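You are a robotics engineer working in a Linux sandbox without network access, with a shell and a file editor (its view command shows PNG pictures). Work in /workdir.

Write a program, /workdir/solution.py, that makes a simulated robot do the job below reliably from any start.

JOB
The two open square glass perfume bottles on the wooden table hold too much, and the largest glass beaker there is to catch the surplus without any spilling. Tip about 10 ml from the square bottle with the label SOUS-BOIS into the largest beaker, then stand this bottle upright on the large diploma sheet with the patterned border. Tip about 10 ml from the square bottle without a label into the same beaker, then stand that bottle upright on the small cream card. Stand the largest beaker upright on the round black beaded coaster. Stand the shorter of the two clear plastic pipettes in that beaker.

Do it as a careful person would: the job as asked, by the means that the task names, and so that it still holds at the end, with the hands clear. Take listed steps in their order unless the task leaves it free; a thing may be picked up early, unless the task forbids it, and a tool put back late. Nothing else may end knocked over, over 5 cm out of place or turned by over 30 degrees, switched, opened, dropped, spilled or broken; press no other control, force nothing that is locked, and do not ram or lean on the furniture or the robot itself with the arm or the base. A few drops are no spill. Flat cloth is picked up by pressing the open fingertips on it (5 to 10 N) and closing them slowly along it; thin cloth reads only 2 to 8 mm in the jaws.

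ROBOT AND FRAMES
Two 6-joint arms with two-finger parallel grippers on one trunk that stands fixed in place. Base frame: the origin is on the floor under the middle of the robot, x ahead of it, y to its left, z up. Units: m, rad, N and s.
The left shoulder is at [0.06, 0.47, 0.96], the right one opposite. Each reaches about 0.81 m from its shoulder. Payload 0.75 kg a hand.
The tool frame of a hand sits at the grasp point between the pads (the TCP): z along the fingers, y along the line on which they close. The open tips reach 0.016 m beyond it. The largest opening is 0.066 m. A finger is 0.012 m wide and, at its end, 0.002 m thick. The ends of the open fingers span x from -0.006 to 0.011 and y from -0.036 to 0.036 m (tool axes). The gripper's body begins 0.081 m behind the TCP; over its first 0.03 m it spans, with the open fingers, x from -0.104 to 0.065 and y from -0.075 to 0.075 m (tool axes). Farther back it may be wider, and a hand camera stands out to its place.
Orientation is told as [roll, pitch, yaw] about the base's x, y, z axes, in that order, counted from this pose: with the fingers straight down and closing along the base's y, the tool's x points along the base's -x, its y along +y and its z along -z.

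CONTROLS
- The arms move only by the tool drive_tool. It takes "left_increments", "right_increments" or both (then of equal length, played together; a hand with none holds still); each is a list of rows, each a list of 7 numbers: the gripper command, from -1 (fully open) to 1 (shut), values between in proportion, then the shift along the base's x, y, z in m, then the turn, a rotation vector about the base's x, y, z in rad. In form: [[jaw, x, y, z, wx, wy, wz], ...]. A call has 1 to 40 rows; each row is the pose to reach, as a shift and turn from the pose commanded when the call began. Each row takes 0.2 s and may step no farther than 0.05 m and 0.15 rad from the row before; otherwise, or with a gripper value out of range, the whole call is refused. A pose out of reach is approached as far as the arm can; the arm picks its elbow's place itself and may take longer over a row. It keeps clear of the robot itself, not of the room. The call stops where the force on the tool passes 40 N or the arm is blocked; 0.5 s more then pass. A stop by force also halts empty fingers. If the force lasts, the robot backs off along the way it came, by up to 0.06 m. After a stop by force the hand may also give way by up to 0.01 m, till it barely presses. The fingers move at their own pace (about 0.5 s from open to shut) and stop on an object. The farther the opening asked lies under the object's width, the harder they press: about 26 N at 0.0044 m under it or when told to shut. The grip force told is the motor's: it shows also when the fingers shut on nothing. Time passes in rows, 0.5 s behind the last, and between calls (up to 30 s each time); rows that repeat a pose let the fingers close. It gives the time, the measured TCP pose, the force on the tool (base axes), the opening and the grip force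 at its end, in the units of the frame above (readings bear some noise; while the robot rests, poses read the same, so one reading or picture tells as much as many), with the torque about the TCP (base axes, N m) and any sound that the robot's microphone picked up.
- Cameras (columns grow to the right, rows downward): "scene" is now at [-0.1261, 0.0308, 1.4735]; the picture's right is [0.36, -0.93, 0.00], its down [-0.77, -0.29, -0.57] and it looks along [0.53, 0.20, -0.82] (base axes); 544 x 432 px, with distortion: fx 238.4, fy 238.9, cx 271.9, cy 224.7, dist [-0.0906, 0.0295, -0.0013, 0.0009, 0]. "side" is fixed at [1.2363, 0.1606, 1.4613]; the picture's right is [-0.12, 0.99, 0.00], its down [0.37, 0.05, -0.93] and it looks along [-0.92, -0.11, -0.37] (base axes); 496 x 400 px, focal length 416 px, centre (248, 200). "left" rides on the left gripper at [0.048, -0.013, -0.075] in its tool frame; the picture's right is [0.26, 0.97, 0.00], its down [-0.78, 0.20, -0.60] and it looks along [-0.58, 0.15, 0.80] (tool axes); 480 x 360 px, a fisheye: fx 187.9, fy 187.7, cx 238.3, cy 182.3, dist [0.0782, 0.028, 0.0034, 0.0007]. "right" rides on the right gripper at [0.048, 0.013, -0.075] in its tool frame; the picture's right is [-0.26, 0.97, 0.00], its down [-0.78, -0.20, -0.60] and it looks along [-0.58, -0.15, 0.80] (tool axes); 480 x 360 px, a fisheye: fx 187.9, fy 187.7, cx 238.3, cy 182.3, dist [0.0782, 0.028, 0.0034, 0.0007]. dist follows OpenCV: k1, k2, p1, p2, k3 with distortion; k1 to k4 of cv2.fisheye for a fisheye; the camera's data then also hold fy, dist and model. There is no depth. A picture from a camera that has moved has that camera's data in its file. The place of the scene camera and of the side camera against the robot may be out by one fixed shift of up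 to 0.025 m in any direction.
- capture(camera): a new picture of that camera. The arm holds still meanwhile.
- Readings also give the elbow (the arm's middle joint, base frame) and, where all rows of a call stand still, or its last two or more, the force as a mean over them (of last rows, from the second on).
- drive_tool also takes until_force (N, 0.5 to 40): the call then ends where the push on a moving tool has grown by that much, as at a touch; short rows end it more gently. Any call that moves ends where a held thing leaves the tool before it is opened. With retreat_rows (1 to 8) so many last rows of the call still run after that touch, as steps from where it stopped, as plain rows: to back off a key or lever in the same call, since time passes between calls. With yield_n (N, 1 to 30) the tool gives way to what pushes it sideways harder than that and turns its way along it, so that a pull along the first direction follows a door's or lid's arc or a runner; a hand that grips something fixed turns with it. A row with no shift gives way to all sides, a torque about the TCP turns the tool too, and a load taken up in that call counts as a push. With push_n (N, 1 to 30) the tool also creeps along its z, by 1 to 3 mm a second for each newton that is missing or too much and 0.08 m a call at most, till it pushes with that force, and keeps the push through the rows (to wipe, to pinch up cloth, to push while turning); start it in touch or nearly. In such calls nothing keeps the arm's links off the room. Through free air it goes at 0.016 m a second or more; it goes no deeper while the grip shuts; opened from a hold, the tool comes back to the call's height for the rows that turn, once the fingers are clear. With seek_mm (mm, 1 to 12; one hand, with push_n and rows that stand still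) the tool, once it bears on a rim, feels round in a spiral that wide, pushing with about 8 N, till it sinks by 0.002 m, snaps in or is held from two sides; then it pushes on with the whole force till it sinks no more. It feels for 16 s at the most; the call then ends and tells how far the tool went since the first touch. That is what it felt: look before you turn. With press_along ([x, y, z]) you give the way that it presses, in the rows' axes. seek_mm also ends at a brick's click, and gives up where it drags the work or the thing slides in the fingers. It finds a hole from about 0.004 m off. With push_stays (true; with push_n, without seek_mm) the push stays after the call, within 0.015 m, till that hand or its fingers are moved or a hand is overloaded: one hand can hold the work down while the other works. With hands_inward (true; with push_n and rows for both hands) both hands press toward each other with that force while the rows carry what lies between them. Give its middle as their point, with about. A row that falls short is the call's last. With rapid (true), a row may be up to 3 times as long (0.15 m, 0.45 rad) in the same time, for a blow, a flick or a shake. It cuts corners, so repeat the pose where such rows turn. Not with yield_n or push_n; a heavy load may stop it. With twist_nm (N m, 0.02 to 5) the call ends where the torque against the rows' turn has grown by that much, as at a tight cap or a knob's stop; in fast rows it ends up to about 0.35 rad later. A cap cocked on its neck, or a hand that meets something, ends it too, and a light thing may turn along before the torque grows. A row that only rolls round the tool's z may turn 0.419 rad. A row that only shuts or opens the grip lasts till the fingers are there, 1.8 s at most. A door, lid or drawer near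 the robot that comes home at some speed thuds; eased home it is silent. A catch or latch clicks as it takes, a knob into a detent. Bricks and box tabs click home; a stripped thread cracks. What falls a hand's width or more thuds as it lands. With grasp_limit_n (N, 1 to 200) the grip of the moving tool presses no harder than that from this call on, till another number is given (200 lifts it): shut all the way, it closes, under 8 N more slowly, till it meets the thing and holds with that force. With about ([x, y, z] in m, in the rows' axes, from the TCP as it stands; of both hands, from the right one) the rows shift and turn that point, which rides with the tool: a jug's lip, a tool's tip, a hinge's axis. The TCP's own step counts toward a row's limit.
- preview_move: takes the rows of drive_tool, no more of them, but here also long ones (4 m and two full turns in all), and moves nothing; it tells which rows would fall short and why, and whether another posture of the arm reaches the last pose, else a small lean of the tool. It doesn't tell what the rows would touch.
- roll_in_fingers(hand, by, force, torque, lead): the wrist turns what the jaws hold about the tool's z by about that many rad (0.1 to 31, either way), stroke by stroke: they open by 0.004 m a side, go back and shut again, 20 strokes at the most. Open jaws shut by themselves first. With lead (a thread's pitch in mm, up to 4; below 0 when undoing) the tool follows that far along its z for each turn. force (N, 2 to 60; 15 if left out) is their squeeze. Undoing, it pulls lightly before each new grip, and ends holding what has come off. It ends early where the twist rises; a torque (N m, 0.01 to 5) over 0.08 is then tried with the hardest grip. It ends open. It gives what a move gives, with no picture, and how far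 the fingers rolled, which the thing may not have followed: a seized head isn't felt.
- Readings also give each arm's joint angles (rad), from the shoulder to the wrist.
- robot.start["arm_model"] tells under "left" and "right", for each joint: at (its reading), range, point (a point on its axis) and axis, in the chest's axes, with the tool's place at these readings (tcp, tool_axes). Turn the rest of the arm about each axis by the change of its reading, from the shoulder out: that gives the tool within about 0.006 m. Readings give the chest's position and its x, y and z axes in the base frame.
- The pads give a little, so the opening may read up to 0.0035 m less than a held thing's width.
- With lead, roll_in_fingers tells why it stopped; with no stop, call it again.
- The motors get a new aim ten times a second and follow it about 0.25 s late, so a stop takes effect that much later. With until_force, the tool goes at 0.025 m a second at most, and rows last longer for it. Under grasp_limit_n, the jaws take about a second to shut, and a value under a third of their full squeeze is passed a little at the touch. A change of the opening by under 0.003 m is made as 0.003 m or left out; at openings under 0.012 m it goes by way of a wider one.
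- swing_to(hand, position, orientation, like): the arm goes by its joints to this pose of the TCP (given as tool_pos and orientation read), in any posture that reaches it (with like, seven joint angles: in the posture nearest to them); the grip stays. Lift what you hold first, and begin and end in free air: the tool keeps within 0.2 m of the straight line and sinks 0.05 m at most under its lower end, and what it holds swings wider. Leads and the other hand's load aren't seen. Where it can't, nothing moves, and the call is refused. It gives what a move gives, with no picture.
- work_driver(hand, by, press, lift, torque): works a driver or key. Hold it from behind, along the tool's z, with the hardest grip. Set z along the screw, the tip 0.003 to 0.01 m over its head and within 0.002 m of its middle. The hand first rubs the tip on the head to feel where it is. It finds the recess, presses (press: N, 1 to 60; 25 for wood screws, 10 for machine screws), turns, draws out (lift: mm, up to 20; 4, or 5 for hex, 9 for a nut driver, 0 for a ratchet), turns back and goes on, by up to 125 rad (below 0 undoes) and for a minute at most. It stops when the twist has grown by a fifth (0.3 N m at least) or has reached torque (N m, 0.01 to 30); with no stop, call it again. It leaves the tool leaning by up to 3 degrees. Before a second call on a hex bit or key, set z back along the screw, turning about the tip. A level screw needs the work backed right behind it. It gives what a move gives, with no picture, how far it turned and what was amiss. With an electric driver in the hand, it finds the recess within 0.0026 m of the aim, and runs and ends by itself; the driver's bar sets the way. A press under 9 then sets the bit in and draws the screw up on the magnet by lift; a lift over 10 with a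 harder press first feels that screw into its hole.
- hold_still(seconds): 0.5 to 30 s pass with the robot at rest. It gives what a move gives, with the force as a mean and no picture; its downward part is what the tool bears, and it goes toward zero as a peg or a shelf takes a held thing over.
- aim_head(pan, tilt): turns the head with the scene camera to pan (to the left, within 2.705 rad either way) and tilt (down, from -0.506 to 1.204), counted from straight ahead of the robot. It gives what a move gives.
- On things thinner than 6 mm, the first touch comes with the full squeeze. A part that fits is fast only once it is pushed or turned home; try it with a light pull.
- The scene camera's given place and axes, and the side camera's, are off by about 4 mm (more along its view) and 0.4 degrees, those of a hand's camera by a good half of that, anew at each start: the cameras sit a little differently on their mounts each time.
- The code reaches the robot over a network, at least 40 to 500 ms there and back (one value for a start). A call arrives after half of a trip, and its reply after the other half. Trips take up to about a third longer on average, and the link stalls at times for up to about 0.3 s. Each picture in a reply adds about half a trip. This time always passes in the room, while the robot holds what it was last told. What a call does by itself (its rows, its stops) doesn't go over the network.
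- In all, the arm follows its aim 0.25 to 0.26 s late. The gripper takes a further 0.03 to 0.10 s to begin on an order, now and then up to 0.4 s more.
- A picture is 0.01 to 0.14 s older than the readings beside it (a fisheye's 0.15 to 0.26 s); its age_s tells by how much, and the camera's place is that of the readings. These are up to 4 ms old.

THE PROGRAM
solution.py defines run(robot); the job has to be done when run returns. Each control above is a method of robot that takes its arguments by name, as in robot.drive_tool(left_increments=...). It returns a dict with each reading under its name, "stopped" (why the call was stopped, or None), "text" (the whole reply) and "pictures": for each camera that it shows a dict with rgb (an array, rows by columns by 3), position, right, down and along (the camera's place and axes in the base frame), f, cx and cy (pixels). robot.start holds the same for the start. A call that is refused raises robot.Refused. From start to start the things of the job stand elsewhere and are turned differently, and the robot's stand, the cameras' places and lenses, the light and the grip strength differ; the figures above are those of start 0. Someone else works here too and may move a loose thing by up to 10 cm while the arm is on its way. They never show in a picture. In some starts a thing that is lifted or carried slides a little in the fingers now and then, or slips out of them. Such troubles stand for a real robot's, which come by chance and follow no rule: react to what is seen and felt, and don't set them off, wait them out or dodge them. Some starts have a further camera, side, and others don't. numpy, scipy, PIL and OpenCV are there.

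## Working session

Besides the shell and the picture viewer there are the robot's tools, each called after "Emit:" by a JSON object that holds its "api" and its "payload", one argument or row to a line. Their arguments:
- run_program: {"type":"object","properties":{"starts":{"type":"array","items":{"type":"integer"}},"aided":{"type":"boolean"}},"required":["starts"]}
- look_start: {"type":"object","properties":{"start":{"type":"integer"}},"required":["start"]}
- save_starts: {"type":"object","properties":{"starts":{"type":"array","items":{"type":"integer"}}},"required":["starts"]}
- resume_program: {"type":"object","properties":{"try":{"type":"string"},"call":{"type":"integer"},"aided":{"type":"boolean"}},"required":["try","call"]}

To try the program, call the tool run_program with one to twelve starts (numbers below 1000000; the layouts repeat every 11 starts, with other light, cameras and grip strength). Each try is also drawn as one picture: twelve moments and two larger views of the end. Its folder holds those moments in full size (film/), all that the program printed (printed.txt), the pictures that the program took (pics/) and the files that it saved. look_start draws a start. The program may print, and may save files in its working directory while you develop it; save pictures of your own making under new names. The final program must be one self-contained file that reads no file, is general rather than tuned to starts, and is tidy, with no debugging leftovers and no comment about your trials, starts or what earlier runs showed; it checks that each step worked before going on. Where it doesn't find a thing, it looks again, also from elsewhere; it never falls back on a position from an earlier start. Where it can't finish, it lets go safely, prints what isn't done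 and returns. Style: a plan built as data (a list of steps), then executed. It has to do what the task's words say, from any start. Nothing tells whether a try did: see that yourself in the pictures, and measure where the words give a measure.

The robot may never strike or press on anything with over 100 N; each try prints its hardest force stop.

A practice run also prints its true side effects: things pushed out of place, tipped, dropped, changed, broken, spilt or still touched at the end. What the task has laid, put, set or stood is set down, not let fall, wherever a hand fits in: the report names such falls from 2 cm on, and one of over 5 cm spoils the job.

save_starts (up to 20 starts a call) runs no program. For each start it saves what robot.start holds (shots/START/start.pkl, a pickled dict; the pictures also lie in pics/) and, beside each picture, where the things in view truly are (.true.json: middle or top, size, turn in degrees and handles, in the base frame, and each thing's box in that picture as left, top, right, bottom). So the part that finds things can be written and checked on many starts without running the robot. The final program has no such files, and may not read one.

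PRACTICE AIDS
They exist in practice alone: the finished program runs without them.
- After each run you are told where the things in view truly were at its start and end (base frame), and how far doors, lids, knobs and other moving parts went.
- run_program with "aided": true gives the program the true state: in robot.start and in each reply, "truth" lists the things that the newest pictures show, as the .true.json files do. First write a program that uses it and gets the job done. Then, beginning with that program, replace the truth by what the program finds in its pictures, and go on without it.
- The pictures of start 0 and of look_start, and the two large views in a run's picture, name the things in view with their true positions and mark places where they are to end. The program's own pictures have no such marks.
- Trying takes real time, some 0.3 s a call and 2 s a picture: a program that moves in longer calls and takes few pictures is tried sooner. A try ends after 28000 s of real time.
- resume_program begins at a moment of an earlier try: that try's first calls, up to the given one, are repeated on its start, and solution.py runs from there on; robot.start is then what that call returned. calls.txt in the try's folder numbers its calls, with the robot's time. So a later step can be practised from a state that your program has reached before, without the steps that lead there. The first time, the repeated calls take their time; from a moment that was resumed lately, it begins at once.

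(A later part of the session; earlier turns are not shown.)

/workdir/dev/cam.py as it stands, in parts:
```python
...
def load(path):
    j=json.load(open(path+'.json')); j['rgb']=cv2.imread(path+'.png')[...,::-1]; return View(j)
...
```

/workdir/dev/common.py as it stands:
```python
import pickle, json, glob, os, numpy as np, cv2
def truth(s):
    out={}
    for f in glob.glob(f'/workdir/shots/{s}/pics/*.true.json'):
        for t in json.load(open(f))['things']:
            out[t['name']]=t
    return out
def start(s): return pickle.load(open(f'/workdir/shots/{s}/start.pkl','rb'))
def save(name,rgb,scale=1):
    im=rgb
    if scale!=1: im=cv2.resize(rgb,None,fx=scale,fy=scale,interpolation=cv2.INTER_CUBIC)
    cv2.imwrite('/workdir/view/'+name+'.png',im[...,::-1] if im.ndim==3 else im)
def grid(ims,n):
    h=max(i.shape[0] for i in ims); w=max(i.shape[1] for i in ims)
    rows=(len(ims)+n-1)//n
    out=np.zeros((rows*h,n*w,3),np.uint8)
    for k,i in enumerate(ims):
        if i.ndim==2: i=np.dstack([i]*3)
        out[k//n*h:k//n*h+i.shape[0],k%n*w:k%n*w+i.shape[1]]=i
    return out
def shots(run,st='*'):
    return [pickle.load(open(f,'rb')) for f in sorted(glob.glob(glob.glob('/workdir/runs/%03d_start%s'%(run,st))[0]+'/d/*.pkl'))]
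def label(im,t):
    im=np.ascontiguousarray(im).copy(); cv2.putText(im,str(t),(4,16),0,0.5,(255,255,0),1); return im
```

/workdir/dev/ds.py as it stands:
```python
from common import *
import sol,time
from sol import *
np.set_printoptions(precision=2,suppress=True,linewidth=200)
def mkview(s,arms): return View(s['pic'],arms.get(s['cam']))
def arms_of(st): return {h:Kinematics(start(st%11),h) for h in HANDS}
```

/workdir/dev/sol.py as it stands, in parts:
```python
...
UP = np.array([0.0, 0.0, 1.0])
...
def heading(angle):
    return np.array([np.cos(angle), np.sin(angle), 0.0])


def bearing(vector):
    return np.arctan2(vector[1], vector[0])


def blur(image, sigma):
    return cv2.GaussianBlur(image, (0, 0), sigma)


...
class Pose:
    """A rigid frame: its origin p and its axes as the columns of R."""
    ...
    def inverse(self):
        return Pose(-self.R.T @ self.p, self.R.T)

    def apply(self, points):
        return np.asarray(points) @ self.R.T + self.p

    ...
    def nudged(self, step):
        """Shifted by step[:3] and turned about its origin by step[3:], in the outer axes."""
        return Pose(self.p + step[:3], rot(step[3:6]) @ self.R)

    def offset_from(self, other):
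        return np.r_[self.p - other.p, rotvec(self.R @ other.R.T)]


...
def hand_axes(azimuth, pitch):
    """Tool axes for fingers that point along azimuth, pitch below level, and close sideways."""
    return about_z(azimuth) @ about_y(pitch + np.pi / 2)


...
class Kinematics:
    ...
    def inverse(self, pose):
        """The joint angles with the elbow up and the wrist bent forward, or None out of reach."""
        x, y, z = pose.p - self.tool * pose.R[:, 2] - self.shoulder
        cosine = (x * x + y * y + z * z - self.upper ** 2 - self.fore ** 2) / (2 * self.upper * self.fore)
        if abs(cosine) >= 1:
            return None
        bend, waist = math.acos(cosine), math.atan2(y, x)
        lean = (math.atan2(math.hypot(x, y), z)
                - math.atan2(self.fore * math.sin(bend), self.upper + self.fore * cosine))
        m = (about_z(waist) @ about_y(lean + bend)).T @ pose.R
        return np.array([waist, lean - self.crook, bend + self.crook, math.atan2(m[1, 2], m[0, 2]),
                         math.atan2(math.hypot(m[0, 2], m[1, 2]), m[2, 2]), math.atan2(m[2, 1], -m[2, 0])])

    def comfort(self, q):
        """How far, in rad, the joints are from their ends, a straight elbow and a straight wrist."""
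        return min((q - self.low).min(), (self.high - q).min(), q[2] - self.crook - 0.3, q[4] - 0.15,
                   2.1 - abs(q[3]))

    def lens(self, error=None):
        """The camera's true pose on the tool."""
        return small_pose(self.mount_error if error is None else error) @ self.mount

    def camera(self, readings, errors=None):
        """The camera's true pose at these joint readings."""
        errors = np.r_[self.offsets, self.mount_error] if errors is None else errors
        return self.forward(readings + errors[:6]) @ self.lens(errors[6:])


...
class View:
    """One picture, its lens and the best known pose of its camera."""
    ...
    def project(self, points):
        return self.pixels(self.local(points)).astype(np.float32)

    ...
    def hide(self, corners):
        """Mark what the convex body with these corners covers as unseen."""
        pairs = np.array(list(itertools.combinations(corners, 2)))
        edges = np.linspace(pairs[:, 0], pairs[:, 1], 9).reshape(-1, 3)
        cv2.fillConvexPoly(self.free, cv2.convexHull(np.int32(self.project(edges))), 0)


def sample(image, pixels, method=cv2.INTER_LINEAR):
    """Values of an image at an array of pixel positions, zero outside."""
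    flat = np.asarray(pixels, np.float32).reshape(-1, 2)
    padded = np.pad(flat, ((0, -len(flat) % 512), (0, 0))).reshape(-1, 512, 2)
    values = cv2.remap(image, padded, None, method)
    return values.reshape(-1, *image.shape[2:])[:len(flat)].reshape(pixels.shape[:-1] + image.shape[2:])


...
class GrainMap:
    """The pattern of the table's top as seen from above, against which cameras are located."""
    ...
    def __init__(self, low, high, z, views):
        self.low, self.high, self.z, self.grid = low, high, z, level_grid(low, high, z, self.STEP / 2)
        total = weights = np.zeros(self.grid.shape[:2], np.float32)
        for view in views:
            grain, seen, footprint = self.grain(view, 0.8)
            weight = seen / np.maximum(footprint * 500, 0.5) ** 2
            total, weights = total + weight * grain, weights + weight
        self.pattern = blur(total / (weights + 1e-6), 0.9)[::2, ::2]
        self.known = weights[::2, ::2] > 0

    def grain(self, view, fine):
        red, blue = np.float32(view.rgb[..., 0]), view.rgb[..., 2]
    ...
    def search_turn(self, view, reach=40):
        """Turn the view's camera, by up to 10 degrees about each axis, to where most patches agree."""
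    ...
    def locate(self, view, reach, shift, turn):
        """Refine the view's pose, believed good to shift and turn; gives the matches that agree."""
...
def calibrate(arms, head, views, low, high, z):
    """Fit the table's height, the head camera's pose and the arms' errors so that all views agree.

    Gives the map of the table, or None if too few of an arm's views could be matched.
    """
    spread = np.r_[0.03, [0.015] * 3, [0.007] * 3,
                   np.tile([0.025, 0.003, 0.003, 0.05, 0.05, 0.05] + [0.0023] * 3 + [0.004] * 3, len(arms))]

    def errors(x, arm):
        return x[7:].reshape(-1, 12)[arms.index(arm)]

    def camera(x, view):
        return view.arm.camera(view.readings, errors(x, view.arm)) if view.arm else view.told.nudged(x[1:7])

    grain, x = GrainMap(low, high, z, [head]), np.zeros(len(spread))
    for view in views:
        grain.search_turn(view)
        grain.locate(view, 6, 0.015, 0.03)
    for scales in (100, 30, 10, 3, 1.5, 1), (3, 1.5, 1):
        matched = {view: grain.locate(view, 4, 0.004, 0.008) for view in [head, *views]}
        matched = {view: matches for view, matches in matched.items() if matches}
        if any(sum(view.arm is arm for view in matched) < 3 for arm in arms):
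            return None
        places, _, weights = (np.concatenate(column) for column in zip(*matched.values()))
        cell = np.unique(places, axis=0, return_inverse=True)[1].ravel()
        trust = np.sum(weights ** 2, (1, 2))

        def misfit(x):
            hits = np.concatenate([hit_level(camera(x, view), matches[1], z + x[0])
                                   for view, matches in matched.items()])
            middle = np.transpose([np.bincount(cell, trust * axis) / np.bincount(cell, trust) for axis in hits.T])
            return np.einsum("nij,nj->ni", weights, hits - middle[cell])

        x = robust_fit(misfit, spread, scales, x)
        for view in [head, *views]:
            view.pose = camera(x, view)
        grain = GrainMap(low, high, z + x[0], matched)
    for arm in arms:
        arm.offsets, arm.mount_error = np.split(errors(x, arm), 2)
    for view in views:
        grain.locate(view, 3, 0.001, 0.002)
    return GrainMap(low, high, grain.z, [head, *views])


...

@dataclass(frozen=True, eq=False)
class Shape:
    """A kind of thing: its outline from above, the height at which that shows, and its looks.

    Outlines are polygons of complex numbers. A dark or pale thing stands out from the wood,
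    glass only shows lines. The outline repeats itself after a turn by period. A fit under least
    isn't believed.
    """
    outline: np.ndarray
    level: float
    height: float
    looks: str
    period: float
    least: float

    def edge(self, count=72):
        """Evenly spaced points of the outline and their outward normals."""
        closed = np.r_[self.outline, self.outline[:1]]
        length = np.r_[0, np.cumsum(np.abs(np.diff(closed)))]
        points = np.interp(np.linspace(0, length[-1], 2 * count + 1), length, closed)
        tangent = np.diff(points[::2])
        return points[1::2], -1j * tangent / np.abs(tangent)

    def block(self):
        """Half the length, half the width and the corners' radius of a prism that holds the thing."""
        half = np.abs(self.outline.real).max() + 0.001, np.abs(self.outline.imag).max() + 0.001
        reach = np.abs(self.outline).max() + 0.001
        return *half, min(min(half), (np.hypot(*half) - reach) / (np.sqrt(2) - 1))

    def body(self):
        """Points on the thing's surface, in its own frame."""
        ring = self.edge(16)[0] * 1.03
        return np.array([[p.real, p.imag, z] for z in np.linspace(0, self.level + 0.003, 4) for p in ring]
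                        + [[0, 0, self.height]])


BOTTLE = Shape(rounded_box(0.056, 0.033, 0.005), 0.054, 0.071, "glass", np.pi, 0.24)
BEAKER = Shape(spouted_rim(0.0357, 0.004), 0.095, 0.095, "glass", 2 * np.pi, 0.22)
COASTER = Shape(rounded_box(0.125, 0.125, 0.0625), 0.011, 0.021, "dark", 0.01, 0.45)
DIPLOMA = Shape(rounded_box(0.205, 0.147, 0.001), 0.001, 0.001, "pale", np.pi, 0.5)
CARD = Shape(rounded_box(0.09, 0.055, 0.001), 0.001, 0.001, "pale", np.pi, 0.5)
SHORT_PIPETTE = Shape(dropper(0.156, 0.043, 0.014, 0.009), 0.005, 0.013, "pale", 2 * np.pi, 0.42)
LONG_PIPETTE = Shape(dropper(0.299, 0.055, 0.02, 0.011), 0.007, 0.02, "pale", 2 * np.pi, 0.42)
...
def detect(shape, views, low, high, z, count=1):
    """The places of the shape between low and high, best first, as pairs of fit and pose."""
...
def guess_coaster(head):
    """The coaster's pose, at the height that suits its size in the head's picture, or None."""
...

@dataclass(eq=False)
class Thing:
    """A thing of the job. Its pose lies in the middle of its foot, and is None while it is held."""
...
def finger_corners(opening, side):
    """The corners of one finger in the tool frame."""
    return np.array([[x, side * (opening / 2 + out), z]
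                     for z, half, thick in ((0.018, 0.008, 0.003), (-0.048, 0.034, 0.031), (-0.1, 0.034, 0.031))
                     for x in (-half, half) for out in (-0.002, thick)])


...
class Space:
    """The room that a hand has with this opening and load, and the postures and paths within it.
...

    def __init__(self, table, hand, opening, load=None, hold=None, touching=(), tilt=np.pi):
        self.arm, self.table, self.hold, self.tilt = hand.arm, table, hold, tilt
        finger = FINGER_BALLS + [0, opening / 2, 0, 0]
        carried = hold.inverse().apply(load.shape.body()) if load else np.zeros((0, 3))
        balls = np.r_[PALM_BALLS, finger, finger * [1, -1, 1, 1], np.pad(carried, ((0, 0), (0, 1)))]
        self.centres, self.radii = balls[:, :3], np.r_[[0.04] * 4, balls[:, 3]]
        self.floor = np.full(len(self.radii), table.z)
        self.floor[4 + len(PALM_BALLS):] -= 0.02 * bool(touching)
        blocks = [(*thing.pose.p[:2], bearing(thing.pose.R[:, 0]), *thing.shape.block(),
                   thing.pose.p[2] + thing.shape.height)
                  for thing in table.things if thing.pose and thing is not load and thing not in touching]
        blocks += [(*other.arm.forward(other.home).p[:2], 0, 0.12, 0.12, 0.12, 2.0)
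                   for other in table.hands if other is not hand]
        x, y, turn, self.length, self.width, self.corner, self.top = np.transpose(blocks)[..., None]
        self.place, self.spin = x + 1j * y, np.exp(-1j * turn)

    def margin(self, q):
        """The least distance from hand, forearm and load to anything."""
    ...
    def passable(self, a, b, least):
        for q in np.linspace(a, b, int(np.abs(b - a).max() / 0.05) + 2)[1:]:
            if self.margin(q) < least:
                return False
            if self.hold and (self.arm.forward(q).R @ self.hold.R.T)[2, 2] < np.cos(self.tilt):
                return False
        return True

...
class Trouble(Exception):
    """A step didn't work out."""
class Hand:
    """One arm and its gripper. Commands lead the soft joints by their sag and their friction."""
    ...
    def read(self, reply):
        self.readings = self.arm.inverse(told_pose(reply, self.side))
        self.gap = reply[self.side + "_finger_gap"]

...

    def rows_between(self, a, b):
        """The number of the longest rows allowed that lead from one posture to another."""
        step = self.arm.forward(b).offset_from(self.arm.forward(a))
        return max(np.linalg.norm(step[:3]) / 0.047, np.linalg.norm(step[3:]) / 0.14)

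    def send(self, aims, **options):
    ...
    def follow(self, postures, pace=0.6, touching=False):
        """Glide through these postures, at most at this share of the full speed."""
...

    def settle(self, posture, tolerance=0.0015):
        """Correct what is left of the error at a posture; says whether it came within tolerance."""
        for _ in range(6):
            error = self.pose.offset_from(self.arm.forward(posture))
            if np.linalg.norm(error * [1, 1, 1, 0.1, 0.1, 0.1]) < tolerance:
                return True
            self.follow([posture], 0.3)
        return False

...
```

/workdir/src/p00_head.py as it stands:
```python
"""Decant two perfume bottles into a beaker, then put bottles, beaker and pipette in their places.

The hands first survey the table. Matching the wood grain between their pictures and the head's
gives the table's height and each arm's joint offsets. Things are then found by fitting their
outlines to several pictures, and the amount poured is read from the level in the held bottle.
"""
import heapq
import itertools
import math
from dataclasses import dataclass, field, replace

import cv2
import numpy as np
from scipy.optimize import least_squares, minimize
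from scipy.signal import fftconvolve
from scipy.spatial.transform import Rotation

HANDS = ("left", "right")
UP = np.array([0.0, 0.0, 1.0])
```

```bash
cd /workdir; python - <<'E'
s=open('src/p35_calib.py').read()
s=s.replace('''    Gives the map of the table, or None if too few of an arm's views could be matched.
    """''','''    Gives the map of the table, and the least share of an arm's views that then match it.
    """''')
s=s.replace('''    for view in views:
        grain.search_turn(view)''','''    for view in [head, *views]:
        view.pose = view.told
    for view in views:
        grain.search_turn(view)''')
s=s.replace('''            return None
        places, _, weights = (np.concatenate(column) for column in zip(*matched.values()))
''','''            return grain, 0
        places = np.concatenate([places for places, _, _ in matched.values()])
        weights = np.concatenate([weights * min(1, 5 / len(weights) ** 0.5) for _, _, weights in matched.values()])
''')
s=s.replace('''    for view in views:
        grain.locate(view, 3, 0.001, 0.002)
    return GrainMap(low, high, grain.z, [head, *views])
''','''    located = [view for view in views if grain.locate(view, 3, 0.001, 0.002)]
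    share = min(np.mean([view in located for view in views if view.arm is arm]) for arm in arms)
    return GrainMap(low, high, grain.z, [head, *located]), share
''')
s=s.replace('for scales in (100, 30, 10, 3, 1.5, 1), (3, 1.5, 1):','for scales in (100, 30, 10, 3, 1, 0.7), (2, 1, 0.7):')
s=s.replace('''        total = weights = np.zeros(self.grid.shape[:2], np.float32)
''','''        total = squares = weights = np.zeros(self.grid.shape[:2], np.float32)
''').replace('''            total, weights = total + weight * grain, weights + weight
''','''            total, squares, weights = total + weight * grain, squares + (weight * grain) ** 2, weights + weight
''').replace('''        self.known = weights[::2, ::2] > 0
''','''        self.known = weights[::2, ::2] > 0
        self.agreement = (blur(total ** 2, 8) / (blur(squares, 8) + 1e-6))[::2, ::2]
''')
open('src/p35_calib.py','w').write(s)

s=open('src/p40_things.py').read()
s=s[:s.index('@dataclass(eq=False)\nclass Thing')]+'''@dataclass(frozen=True, eq=False)
class Grip:
    """How a kind of thing is taken.

    holds pairs each tool pose in the thing's frame with how well it is liked. The fingers come in
    from back with this opening, and must then read a gap within width. The thing is carried at
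    most at this tilt.
    """
    holds: list
    opening: float
    width: tuple
    back: float
    tilt: float


def bottle_holds():
    return [(Pose(0.033 * UP, hand_axes(end, pitch)), -0.6 * abs(pitch - 0.9))
            for end in (0, np.pi) for pitch in np.radians(np.arange(35, 76, 5))]


def wall_holds():
    """Pinches on the beaker's wall, away from the spout."""
    return [(Pose(0.0345 * heading(side) + 0.081 * UP, hand_axes(side + way, pitch)), 0.6 * (pitch - np.pi / 2))
            for side in np.radians(np.arange(60, 301, 20)) for way in (-np.pi / 2, np.pi / 2)
            for pitch in np.radians((90, 80, 70, 60))]


def bulb_holds():
    return [(Pose(np.array([-0.057, 0, 0.001 + 0.016 * np.sin(pitch) + 0.006 * abs(np.cos(pitch))]),
                  hand_axes(end, pitch)), -0.3 * abs(pitch - 1.2))
            for end in (0, np.pi) for pitch in np.radians(np.arange(45, 136, 10))]


GRIPS = {BOTTLE: Grip(bottle_holds(), 0.06, (0.029, 0.038), 0.07, 0.85),
         BEAKER: Grip(wall_holds(), 0.036, (0.0008, 0.012), 0.055, 0.45),
         SHORT_PIPETTE: Grip(bulb_holds(), 0.04, (0.003, 0.016), 0.045, np.pi)}


@dataclass(eq=False)
class Thing:
    """A thing of the job. Its pose lies in the middle of its foot, where it stands or last stood."""
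    name: str
    shape: Shape
    pose: Pose = None

    @property
    def grip(self):
        return GRIPS[self.shape]
'''
open('src/p40_things.py','w').write(s)
s=open('src/p45_hull.py').read()
s=s.replace('''    def __init__(self, table, hand, opening, load=None, hold=None, touching=(), tilt=np.pi):
        self.arm, self.table, self.hold, self.tilt = hand.arm, table, hold, tilt
''','''    def __init__(self, table, hand, opening, load=None, hold=None, touching=()):
        self.arm, self.table, self.hold = hand.arm, table, hold
        self.tilt = load.grip.tilt if load else None
''').replace('for thing in table.things if','for thing in table.things.values() if').replace('if self.hold and (','if self.tilt and (')
open('src/p45_hull.py','w').write(s)
E
cat > src/p60_bench.py <<'E'


# ---------------------------------------------------------------- knowing the table

class Table:
    """The table and its things, with the moving and looking that keeps this knowledge fresh."""

    def __init__(self, robot, things):
        self.robot, self.things = robot, {thing.name: thing for thing in things}
        self.hands = [Hand(robot, side) for side in SIDES]
        self.z = self.fence = self.grain = self.head_pose = None

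    def alike(self, shape):
        return [thing for thing in self.things.values() if thing.shape is shape]

    def holder(self, thing):
        return next((hand for hand in self.hands if hand.load is thing), None)

    def space(self, hand, touching=()):
        return Space(self, hand, hand.gap, hand.load, hand.hold, touching)

    def travel(self, hand, posture):
        route = self.space(hand).route(hand.joints, posture)
        if route is None:
            raise Trouble(f"no way for the {hand.side} arm")
        corners = [hand.joints, *route]
        hand.follow([q for a, b in zip(corners, corners[1:]) for q in np.linspace(a, b, 12)[1:]],
                    0.45 if hand.load else 0.85)

    def park(self, hand):
        if np.abs(hand.readings - hand.home).max() > 0.1:
            self.travel(hand, hand.home + hand.arm.offsets)

    def go(self, hand, pose):
        """Bring the tool to a pose through free air, with the other arm out of the way."""
        for other in self.hands:
            if other is not hand:
                self.park(other)
        self.travel(hand, hand.posture(pose))

    def look(self, hand):
        view = View(self.robot.capture(camera=hand.side)["pictures"][hand.side], hand.arm)
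        tool = view.pose @ hand.arm.lens().inverse()
        for side in -1, 1:
            view.hide(tool.apply(finger_corners(hand.gap, side)))
        if hand.load:
            view.hide((tool @ hand.hold.inverse()).apply(hand.load.shape.body()[::2] * [1.1, 1.1, 1]))
        if self.grain:
            self.grain.locate(view, 3, 0.0015, 0.004)
        return view

    def look_down(self):
        view = View(self.robot.capture(camera="scene")["pictures"]["scene"])
        view.pose = self.head_pose or view.told
        return view

    def viewpoints(self, hand, target, distance, slopes):
        """Tool poses from which the hand's camera looks down at the target past its fingers."""
        space, poses = self.space(hand), []
        for azimuth, slope in itertools.product(np.arange(0, 2 * np.pi, np.pi / 12), slopes):
            axes, sight = hand_axes(azimuth, slope + 0.15), hand_axes(azimuth, slope)[:, 2]
            pose = Pose(target - distance * sight - axes @ hand.arm.mount.p, axes)
            q = hand.arm.inverse(pose)
            if q is not None and hand.arm.comfort(q) > 0.12 and space.margin(q) > 0.03:
                poses.append(pose)
        return poses

    def overview(self):
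        """The head's picture of the job, and the rough poses of coaster, diploma and card in it."""
        head = View(self.robot.start["pictures"]["scene"])
        for pan in 0, 0.5, -0.5, None:
            coaster = guess_coaster(head)
            if coaster:
                low, high = coaster.p[:2] - [0.25, 0.55], coaster.p[:2] + [0.3, 0.55]
                sheets = {shape: detect(shape, [head], low, high, coaster.p[2])[0] for shape in (DIPLOMA, CARD)}
                if all(fit > shape.least for shape, (fit, _) in sheets.items()):
                    return head, [coaster] + [pose for _, pose in sheets.values()]
            if pan is not None:
                self.robot.aim_head(pan=pan, tilt=0.9)
                head = self.look_down()
        raise Trouble("the job's table isn't in sight")

    def tour(self, hand, targets, count):
        """Pictures of the targets from postures that are as unlike each other as can be."""
        poses = [pose for target in targets
                 for pose in self.viewpoints(hand, target, 0.27, (0.85, 1.1, 1.35, 1.85, 2.1))]
        traits = np.array([np.r_[hand.posture(pose) * [1.5, 1, 1, 0.7, 0.7, 0.5], 3 * pose.p] for pose in poses])
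        if len(poses) < count:
            raise Trouble(f"the {hand.side} arm can't see the table")
        chosen = [np.linalg.norm(traits - traits.mean(0), axis=1).argmin()]
        while len(chosen) < count:
            chosen.append(np.linalg.norm(traits[:, None] - traits[chosen], axis=-1).min(1).argmax())
        views = []
        for n in sorted(chosen, key=lambda n: traits[n, 5]):
            self.go(hand, poses[n])
            views.append(self.look(hand))
        self.park(hand)
        return views

    def survey(self):
        """Calibrate the arms on the table and find all things."""
        head, marks = self.overview()
        places = np.array([pose.p for pose in marks])
        low, high, z = places.min(0)[:2], places.max(0)[:2], places[0, 2]
        self.z, self.fence = z + BEAKER.height, high[0] + 0.1
        targets = [np.array([0.7 * low[0] + 0.3 * high[0], y, z]) for y in np.linspace(low[1] - 0.15, high[1], 5)]
        views = [view for hand in self.hands for view in self.tour(hand, targets, 9)]
        for shift in -0.01, 0.015, -0.04:
            grain, share = calibrate([hand.arm for hand in self.hands], head, views,
                                     low - [0.14, 0.28], high + [0.2, 0.2], z + shift)
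            if share > 0.7:
                break
        else:
            raise Trouble("the hands' pictures don't match the head's")
        self.grain, self.z, self.head_pose = grain, grain.z, head.pose
        self.window = low - [0.14, 0.28], high + [0.08, 0.2]
        for shape in dict.fromkeys(thing.shape for thing in self.things.values()):
            things = self.alike(shape)
            for thing, (fit, pose) in zip(things, self.candidates(things, [head, *views], *self.window)):
                thing.pose, thing.fit = pose, fit
        self.fence = 0.065 + max(thing.pose.apply(thing.shape.body())[:, 0].max() for thing in self.things.values())
        return [head, *views]

    def candidates(self, things, views, low, high):
        """The best places for these things of one shape that no other thing of their looks has taken."""
        shape = things[0].shape
        others = [other.pose.apply(other.shape.body()) for other in self.things.values()
                  if other.pose and other.shape is not shape and other.shape.looks == shape.looks
                  and not self.holder(other)]
        return [(fit, pose) for fit, pose in detect(shape, views, low, high, self.z, len(things) + 3)
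                if all(np.linalg.norm((points - pose.p)[:, :2], axis=1).min() > 0.025 for points in others)]
E
python - <<'E'
s=open('/workdir/src/p00_head.py').read().replace('HANDS = ','SIDES = ')
open('/workdir/src/p00_head.py','w').write(s)
s=open('/workdir/src/p50_hand.py').read()
s=s.replace('''    def rows_between''','''    def posture(self, pose):
        posture = self.arm.inverse(pose)
        if posture is None:
            raise Trouble(f"a pose is beyond the {self.side} arm's reach")
        return posture

    def rows_between''')
a=s.index('    def settle')
s=s[:a]+'''    def slide(self, pose, pace=0.25, touching=False):
        """Move the tool to a pose in a straight line."""
        start = self.pose
        step = pose.offset_from(start)
        self.follow([self.posture(start.nudged(step * share)) for share in np.linspace(0, 1, 9)[1:]], pace, touching)

    def settle(self, pose, tolerance=0.002):
        """Correct what is left of the tool's error at a pose."""
        for _ in range(4):
            if np.linalg.norm(self.pose.offset_from(pose) * [1, 1, 1, 0.1, 0.1, 0.1]) > tolerance:
                self.slide(pose)

    def grip(self, opening):
        self.opening = opening
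        self.send([self.aim] * 4)
'''
open('/workdir/src/p50_hand.py','w').write(s)
E
cd dev; python build.py; sed -i 's/^from sol import \*/from sol import *\nHANDS=SIDES/' ds.py
cat > exp2.py <<'E'
from sol import *
import sol,pickle,os,time,sys
np.set_printoptions(precision=3,suppress=True,linewidth=200)
def things(): return [Thing('diploma',DIPLOMA),Thing('card',CARD),Thing('coaster',COASTER),Thing('long',LONG_PIPETTE),Thing('pipette',SHORT_PIPETTE),Thing('beaker',BEAKER),Thing('A',BOTTLE),Thing('B',BOTTLE)]
def run(robot):
    sys.stdout=open('log.txt','w',buffering=1); t=time.time()
    T=Table(robot,things()); cal=sol.calibrate
    def cal2(*a):
        t=time.time(); g,s=cal(*a); print('cal',a[-1],g.z,s,time.time()-t); return g,s
    sol.calibrate=cal2
    V=T.survey(); print('time',time.time()-t,T.z,T.fence)
    for h in T.hands: print(h.arm.offsets*1000,h.arm.mount_error*1000,np.std([v.pose.offset_from(h.arm.camera(v.readings)) for v in V if v.arm is h.arm],0)*1000)
    for k in T.things.values(): print(k.name,k.fit,k.pose.p,np.degrees(bearing(k.pose.R[:,0])))
    L=[]
    for b in T.alike(BOTTLE):
        for sg in (1,-1):
            n=sg*b.pose.R[:,1]; c=b.pose.p+0.028*UP+0.017*n
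            opts=[(h,P) for h in T.hands for d in (0.16,0.21) for P in T.viewpoints(h,c,d,(0.55,0.75,0.95,1.15,2.0,2.3))]
            def qual(o):
                e=(o[1]@o[0].arm.mount).p-c; return e@n/(e@e)
            h,P=max(opts,key=qual); T.go(h,P); L.append((b.name,sg,qual((h,P)),T.look(h))); print(L[-1][:3],h.side)
    pickle.dump((T.things,T.z,[h.arm for h in T.hands],V,L,T.grain),open('survey.pkl','wb'))
    print('time',time.time()-t)
E
sed -i 's/exp1/exp2/' ../solution.py
```

```text
(no output)
```

Emit:
{"api": "run_program", "payload": {
  "starts": [2,3,5,9],
  "aided": true
}}

```text
start 2: the program ran to its end; ended at 185 s after 50 calls; force stops 0; side effects: none; picture: runs/007_start2/film.png
truly, at the start (base frame, m): Sous-Bois perfume bottle middle [0.365, -0.097, 0.975], turned 96.0 degrees; large glass beaker middle [0.477, -0.35, 0.988], turned -90.0 degrees; diploma card middle [0.457, 0.062, 0.94], turned -178.0 degrees; unlabelled perfume bottle middle [0.465, -0.135, 0.975], turned -114.0 degrees; scent test card middle [0.57, -0.24, 0.94], turned -90.0 degrees; beaded black coaster middle [0.45, -0.25, 0.951], turned -90.0 degrees; perfume bottle cap middle [0.4, 0.2, 0.952], turned -90.0 degrees; long plastic pipette middle [0.575, 0.146, 0.947], turned -177.0 degrees
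truly, at the end (base frame, m): Sous-Bois perfume bottle middle [0.365, -0.097, 0.975], turned 96.0 degrees; large glass beaker middle [0.477, -0.35, 0.988], turned -90.0 degrees; diploma card middle [0.457, 0.062, 0.94], turned -178.0 degrees; unlabelled perfume bottle middle [0.465, -0.135, 0.975], turned -114.0 degrees; scent test card middle [0.57, -0.24, 0.94], turned -90.0 degrees; beaded black coaster middle [0.45, -0.25, 0.951], turned -90.0 degrees; short plastic pipette middle [0.492, -0.399, 0.945], turned -90.0 degrees; long glass funnel middle [0.715, -0.301, 1.043], turned -90.0 degrees; small glass funnel middle [0.725, -0.239, 0.985], turned -90.0 degrees; glass beaker middle [0.785, -0.273, 0.977], turned -80.0 degrees; small glass funnel middle [0.656, 0.017, 0.985], turned -90.0 degrees; plastic measuring cylinder middle [0.835, -0.24, 1.04], turned 90.0 degrees; long glass funnel middle [0.725, 0.013, 1.045], turned -90.0 degrees; perfume bottle cap middle [0.4, 0.2, 0.952], turned -90.0 degrees; small measuring cylinder middle [0.885, -0.283, 1.004], turned 30.0 degrees; glass beaker middle [0.805, 0.02, 0.977], turned 80.0 degrees

start 3: the program ran to its end; ended at 201 s after 51 calls; force stops 0; side effects: none; picture: runs/007_start3/film.png
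truly, at the start (base frame, m): Sous-Bois perfume bottle middle [0.339, 0.031, 0.975], turned -178.0 degrees; large glass beaker middle [0.377, -0.2, 0.988], turned -90.0 degrees; diploma card middle [0.357, 0.212, 0.94], turned -178.0 degrees; unlabelled perfume bottle middle [0.45, 0.062, 0.975], turned 12.0 degrees; scent test card middle [0.47, -0.09, 0.94], turned -90.0 degrees; beaded black coaster middle [0.341, -0.069, 0.951], turned -85.0 degrees; short plastic pipette middle [0.392, -0.249, 0.945], turned -90.0 degrees; perfume bottle cap middle [0.3, 0.35, 0.952], turned -90.0 degrees; long plastic pipette middle [0.475, 0.296, 0.947], turned -177.0 degrees; small glass funnel middle [0.556, 0.167, 0.985], turned -90.0 degrees
truly, at the end (base frame, m): Sous-Bois perfume bottle middle [0.339, 0.031, 0.975], turned -178.0 degrees; large glass beaker middle [0.377, -0.2, 0.988], turned -90.0 degrees; diploma card middle [0.357, 0.212, 0.94], turned -178.0 degrees; unlabelled perfume bottle middle [0.45, 0.062, 0.975], turned 12.0 degrees; scent test card middle [0.47, -0.09, 0.94], turned -90.0 degrees; beaded black coaster middle [0.341, -0.069, 0.951], turned -85.0 degrees; short plastic pipette middle [0.392, -0.249, 0.945], turned -90.0 degrees; small glass funnel middle [0.625, -0.089, 0.985], turned -90.0 degrees; small glass funnel middle [0.556, 0.167, 0.985], turned -90.0 degrees; long glass funnel middle [0.615, -0.151, 1.043], turned -90.0 degrees; long glass funnel middle [0.625, 0.163, 1.045], turned -90.0 degrees; perfume bottle cap middle [0.3, 0.35, 0.952], turned -90.0 degrees; glass beaker middle [0.685, -0.123, 0.977], turned -80.0 degrees; plastic measuring cylinder middle [0.735, -0.09, 1.04], turned 90.0 degrees; long plastic pipette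 middle [0.475, 0.296, 0.947], turned -177.0 degrees; glass beaker middle [0.705, 0.17, 0.977], turned 80.0 degrees

start 5: the program ran to its end; ended at 193 s after 49 calls; force stops 0; side effects: none; picture: runs/007_start5/film.png
truly, at the start (base frame, m): Sous-Bois perfume bottle middle [0.375, 0.266, 0.975], turned -108.0 degrees; large glass beaker middle [0.358, -0.072, 0.988], turned 3.0 degrees; diploma card middle [0.407, 0.462, 0.94], turned -178.0 degrees; unlabelled perfume bottle middle [0.421, 0.344, 0.975], turned -73.0 degrees; scent test card middle [0.52, 0.16, 0.94], turned -90.0 degrees; beaded black coaster middle [0.4, 0.15, 0.951], turned -90.0 degrees; short plastic pipette middle [0.442, 0.001, 0.945], turned -90.0 degrees; perfume bottle cap middle [0.35, 0.6, 0.952], turned -90.0 degrees; long plastic pipette middle [0.525, 0.546, 0.947], turned -177.0 degrees; small glass funnel middle [0.606, 0.417, 0.985], turned -90.0 degrees; long glass funnel middle [0.675, 0.413, 1.045], turned -90.0 degrees
truly, at the end (base frame, m): Sous-Bois perfume bottle middle [0.375, 0.266, 0.975], turned -108.0 degrees; large glass beaker middle [0.358, -0.072, 0.988], turned 3.0 degrees; diploma card middle [0.407, 0.462, 0.94], turned -178.0 degrees; unlabelled perfume bottle middle [0.421, 0.344, 0.975], turned -73.0 degrees; scent test card middle [0.52, 0.16, 0.94], turned -90.0 degrees; beaded black coaster middle [0.4, 0.15, 0.951], turned -90.0 degrees; short plastic pipette middle [0.442, 0.001, 0.945], turned -90.0 degrees; small glass funnel middle [0.606, 0.417, 0.985], turned -90.0 degrees; small glass funnel middle [0.675, 0.161, 0.985], turned -90.0 degrees; long glass funnel middle [0.665, 0.099, 1.043], turned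 -90.0 degrees; long glass funnel middle [0.675, 0.413, 1.045], turned -90.0 degrees; glass beaker middle [0.735, 0.127, 0.977], turned -80.0 degrees; perfume bottle cap middle [0.35, 0.6, 0.952], turned -90.0 degrees; plastic measuring cylinder middle [0.785, 0.16, 1.04], turned 90.0 degrees; long plastic pipette middle [0.525, 0.546, 0.947], turned -177.0 degrees; glass beaker middle [0.755, 0.42, 0.977], turned 80.0 degrees

start 9: the program ran to its end; ended at 210 s after 51 calls; force stops 0; side effects: none; picture: runs/007_start9/film.png
truly, at the start (base frame, m): Sous-Bois perfume bottle middle [0.302, 0.212, 0.975], turned 162.0 degrees; large glass beaker middle [0.377, 0.0, 0.988], turned -90.0 degrees; diploma card middle [0.357, 0.412, 0.94], turned -178.0 degrees; unlabelled perfume bottle middle [0.389, 0.248, 0.975], turned 102.0 degrees; scent test card middle [0.47, 0.11, 0.94], turned -90.0 degrees; beaded black coaster middle [0.35, 0.1, 0.951], turned -90.0 degrees; short plastic pipette middle [0.392, -0.049, 0.945], turned -90.0 degrees; perfume bottle cap middle [0.3, 0.55, 0.952], turned -90.0 degrees; long plastic pipette middle [0.475, 0.496, 0.947], turned -177.0 degrees; small glass funnel middle [0.556, 0.367, 0.985], turned -90.0 degrees; long glass funnel middle [0.625, 0.363, 1.045], turned -90.0 degrees
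truly, at the end (base frame, m): Sous-Bois perfume bottle middle [0.302, 0.212, 0.975], turned 162.0 degrees; large glass beaker middle [0.43, 0.009, 0.988], turned -91.0 degrees; diploma card middle [0.357, 0.412, 0.94], turned -178.0 degrees; unlabelled perfume bottle middle [0.389, 0.248, 0.975], turned 102.0 degrees; scent test card middle [0.47, 0.11, 0.94], turned -90.0 degrees; beaded black coaster middle [0.35, 0.1, 0.951], turned -90.0 degrees; short plastic pipette middle [0.392, -0.049, 0.945], turned -90.0 degrees; small glass funnel middle [0.556, 0.367, 0.985], turned -90.0 degrees; perfume bottle cap middle [0.3, 0.55, 0.952], turned -90.0 degrees; long plastic pipette middle [0.475, 0.496, 0.947], turned -177.0 degrees; long glass funnel middle [0.625, 0.363, 1.045], turned -90.0 degrees; small glass funnel middle [0.625, 0.111, 0.985], turned -90.0 degrees; glass beaker middle [0.705, 0.37, 0.977], turned 80.0 degrees; long glass funnel middle [0.615, 0.049, 1.043], turned -90.0 degrees; glass beaker middle [0.685, 0.077, 0.977], turned -80.0 degrees; plastic measuring cylinder middle [0.735, 0.11, 1.04], turned 90.0 degrees
```

```bash
cd /workdir/runs; for s in 2 3 5 9; do echo == $s; cat 007_start$s/log.txt; cat 007_start$s/printed.txt | tail -3; done
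```

```text
== 2
cal 0.9524999999999983 0.9392913377896871 1.0 37.60403513908386
time 375.88193559646606 0.9392913377896871 0.6997988433694704
[-8.678  4.615 -2.177 61.59  25.196 29.846] [ 0.665 -0.031  1.308 -2.602  0.113  0.193] [0.551 0.647 0.346 1.097 1.115 1.9  ]
[ 26.37    3.358  -7.398 -36.085 -24.972  38.031] [ 1.363  0.498  0.987 -4.052 -1.477  0.248] [0.758 0.728 0.277 1.243 0.816 1.829]
diploma 0.875434160232544 [0.456 0.068 0.939] 2.23289843617311
card 0.8954160213470459 [ 0.573 -0.234  0.939] 89.94252064360629
coaster 0.6471841335296631 [ 0.453 -0.246  0.939] 4.1252961249419275
long 0.2551185190677643 [ 0.495 -0.395  0.939] -0.3448010299096723
pipette 0.5367413759231567 [0.574 0.159 0.939] 91.02696722858373
beaker 0.469870924949646 [ 0.483 -0.345  0.939] -93.72616322005824
A 0.48510849475860596 [ 0.365 -0.093  0.939] 97.00328073593734
B 0.42945992946624756 [ 0.468 -0.13   0.939] 67.15611743257202
('A', 1, np.float64(5.288524894252037)) right
('A', -1, np.float64(1.9095494620988733)) left
('B', 1, np.float64(4.537433169097055)) right
('B', -1, np.float64(2.4906384145613067)) right
time 486.8053741455078
== 3
cal 0.9399999999999984 0.9389007622783635 1.0 58.41329526901245
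time 389.27680015563965 0.9389007622783635 0.5902988524293764
[ 17.299   0.902   2.6   -30.101  23.49   62.131] [ 2.179  1.54  -1.253 -1.61  -1.042  0.396] [0.407 0.497 0.238 1.731 0.995 0.413]
[ 2.775  0.438  0.118 12.448 -6.222 46.372] [-1.378  0.471  3.58  -0.239 -0.953  0.297] [0.216 0.317 0.315 1.042 0.852 0.679]
diploma 0.894865870475769 [0.353 0.213 0.939] 1.822774233610702
card 0.9343557357788086 [ 0.468 -0.088  0.939] 89.94252064360629
coaster 0.7323212623596191 [ 0.339 -0.068  0.939] 4.1252961249419275
long 0.21320267021656036 [ 0.386 -0.248  0.939] -0.3448010299096723
pipette 0.49528300762176514 [0.471 0.3   0.939] -88.24045751595406
beaker 0.49935007095336914 [ 0.377 -0.2    0.939] -89.39650733745754
A 0.442893385887146 [0.337 0.031 0.939] 0.0
B 0.43001431226730347 [0.449 0.063 0.939] 14.177402569098536
('A', 1, np.float64(5.32827826287191)) left
('A', -1, np.float64(5.146721583762631)) right
('B', 1, np.float64(5.327729128188729)) left
('B', -1, np.float64(5.165989689403043)) right
time 514.9473435878754
== 5
cal 0.9524999999999983 0.9404635364142512 1.0 58.181073904037476
time 389.9955196380615 0.9404635364142512 0.6432778890739412
[ 10.373  -0.944  -1.741 -33.063   6.303  -6.297] [-2.513  1.573  2.19  -1.515  6.486 -0.041] [0.372 0.225 0.265 0.691 0.947 0.533]
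[-3.303 -4.999  7.861  3.225 -5.169  1.082] [-0.871  0.271 -1.867 -0.51   1.987  0.009] [0.342 0.361 0.274 0.544 1.465 0.629]
diploma 0.8403071165084839 [0.407 0.461 0.94 ] 1.4126500310482943
card 0.932802677154541 [0.519 0.159 0.94 ] 89.94252064360629
coaster 0.7823246121406555 [0.4   0.149 0.94 ] 4.1252961249419275
long 0.2589561641216278 [0.439 0.001 0.94 ] -0.6896020598193445
pipette 0.5792091488838196 [0.525 0.551 0.94 ] 91.68764682943636
beaker 0.5158288478851318 [ 0.359 -0.073  0.94 ] 2.5977935295604087
A 0.39440491795539856 [0.419 0.343 0.94 ] 105.21125064436279
B 0.37886306643486023 [0.374 0.264 0.94 ] 72.19282624001491
('A', 1, np.float64(4.60457025949959)) left
('A', -1, np.float64(2.472791609114944)) left
('B', 1, np.float64(5.32188439951038)) left
('B', -1, np.float64(1.8519869581260426)) left
time 497.6230592727661
== 9
cal 0.9399999999999984 0.9405116774239124 1.0 34.53457736968994
time 372.5888571739197 0.9405116774239124 0.589777862609479
[ 12.629  -0.116  -3.979 -19.94   33.848  16.855] [-1.439  0.711  1.367 -1.234 -0.792  0.107] [0.462 0.254 0.278 0.766 1.24  0.546]
[ 5.47   1.009 -2.921 -2.043 -5.217 17.501] [ 0.139 -2.426 -1.944 -1.269 -4.142  0.114] [0.287 0.156 0.159 0.856 1.013 0.64 ]
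diploma 0.8425185680389404 [0.352 0.413 0.941] 1.822774233610702
card 0.9133864641189575 [0.467 0.111 0.941] 89.94252064360629
coaster 0.7617623805999756 [0.347 0.101 0.941] -3.3002368999535423
long 0.2619243264198303 [ 0.385 -0.048  0.941] -0.6896020598193445
pipette 0.5482189655303955 [0.47  0.503 0.941] 91.68764682943636
beaker 0.4818251132965088 [0.376 0.001 0.941] -91.84997900426458
A 0.45031827688217163 [0.386 0.25  0.941] 101.10726569015009
B 0.3744692802429199 [0.296 0.213 0.941] 160.80159229688076
('A', 1, np.float64(3.8409332390767212)) left
('A', -1, np.float64(2.2992630836062706)) left
('B', 1, np.float64(5.313979893100523)) right
('B', -1, np.float64(4.048746585219445)) left
time 522.0917685031891
```

```bash
cd /workdir/dev; export OMP_NUM_THREADS=1; cat > t_lab2.py <<'E'
from ds import *
rows=[];ag=[]
for st in (2,3,5,9):
    things,z,arms,V,L,g=pickle.load(open(f'../runs/007_start{st}/survey.pkl','rb'))
    for n,sg,q,v in L:
        a=np.arange(-0.036,0.036,0.0004); u,w=np.meshgrid(-sg*a,0.03-a)
        P=things[n].pose.apply(np.stack([u,0*u+sg*0.0172,w],-1))
        rows+=[label(sample(v.rgb,v.project(P),cv2.INTER_CUBIC),f'{st} {n} {sg} {q:.1f}')]
    ag.append(np.uint8(np.clip(g.agreement*50,0,255))[::-1,::-1])
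    if st==2: save('b',grid([v.rgb for v in V[1:]],6),0.55)
a=grid(rows,8); b=grid(ag,4); b=cv2.resize(b,(a.shape[1],b.shape[0]*a.shape[1]//b.shape[1]))
save('a',np.vstack([a,b]))
E
python t_lab2.py
```

```text
(no output)
```

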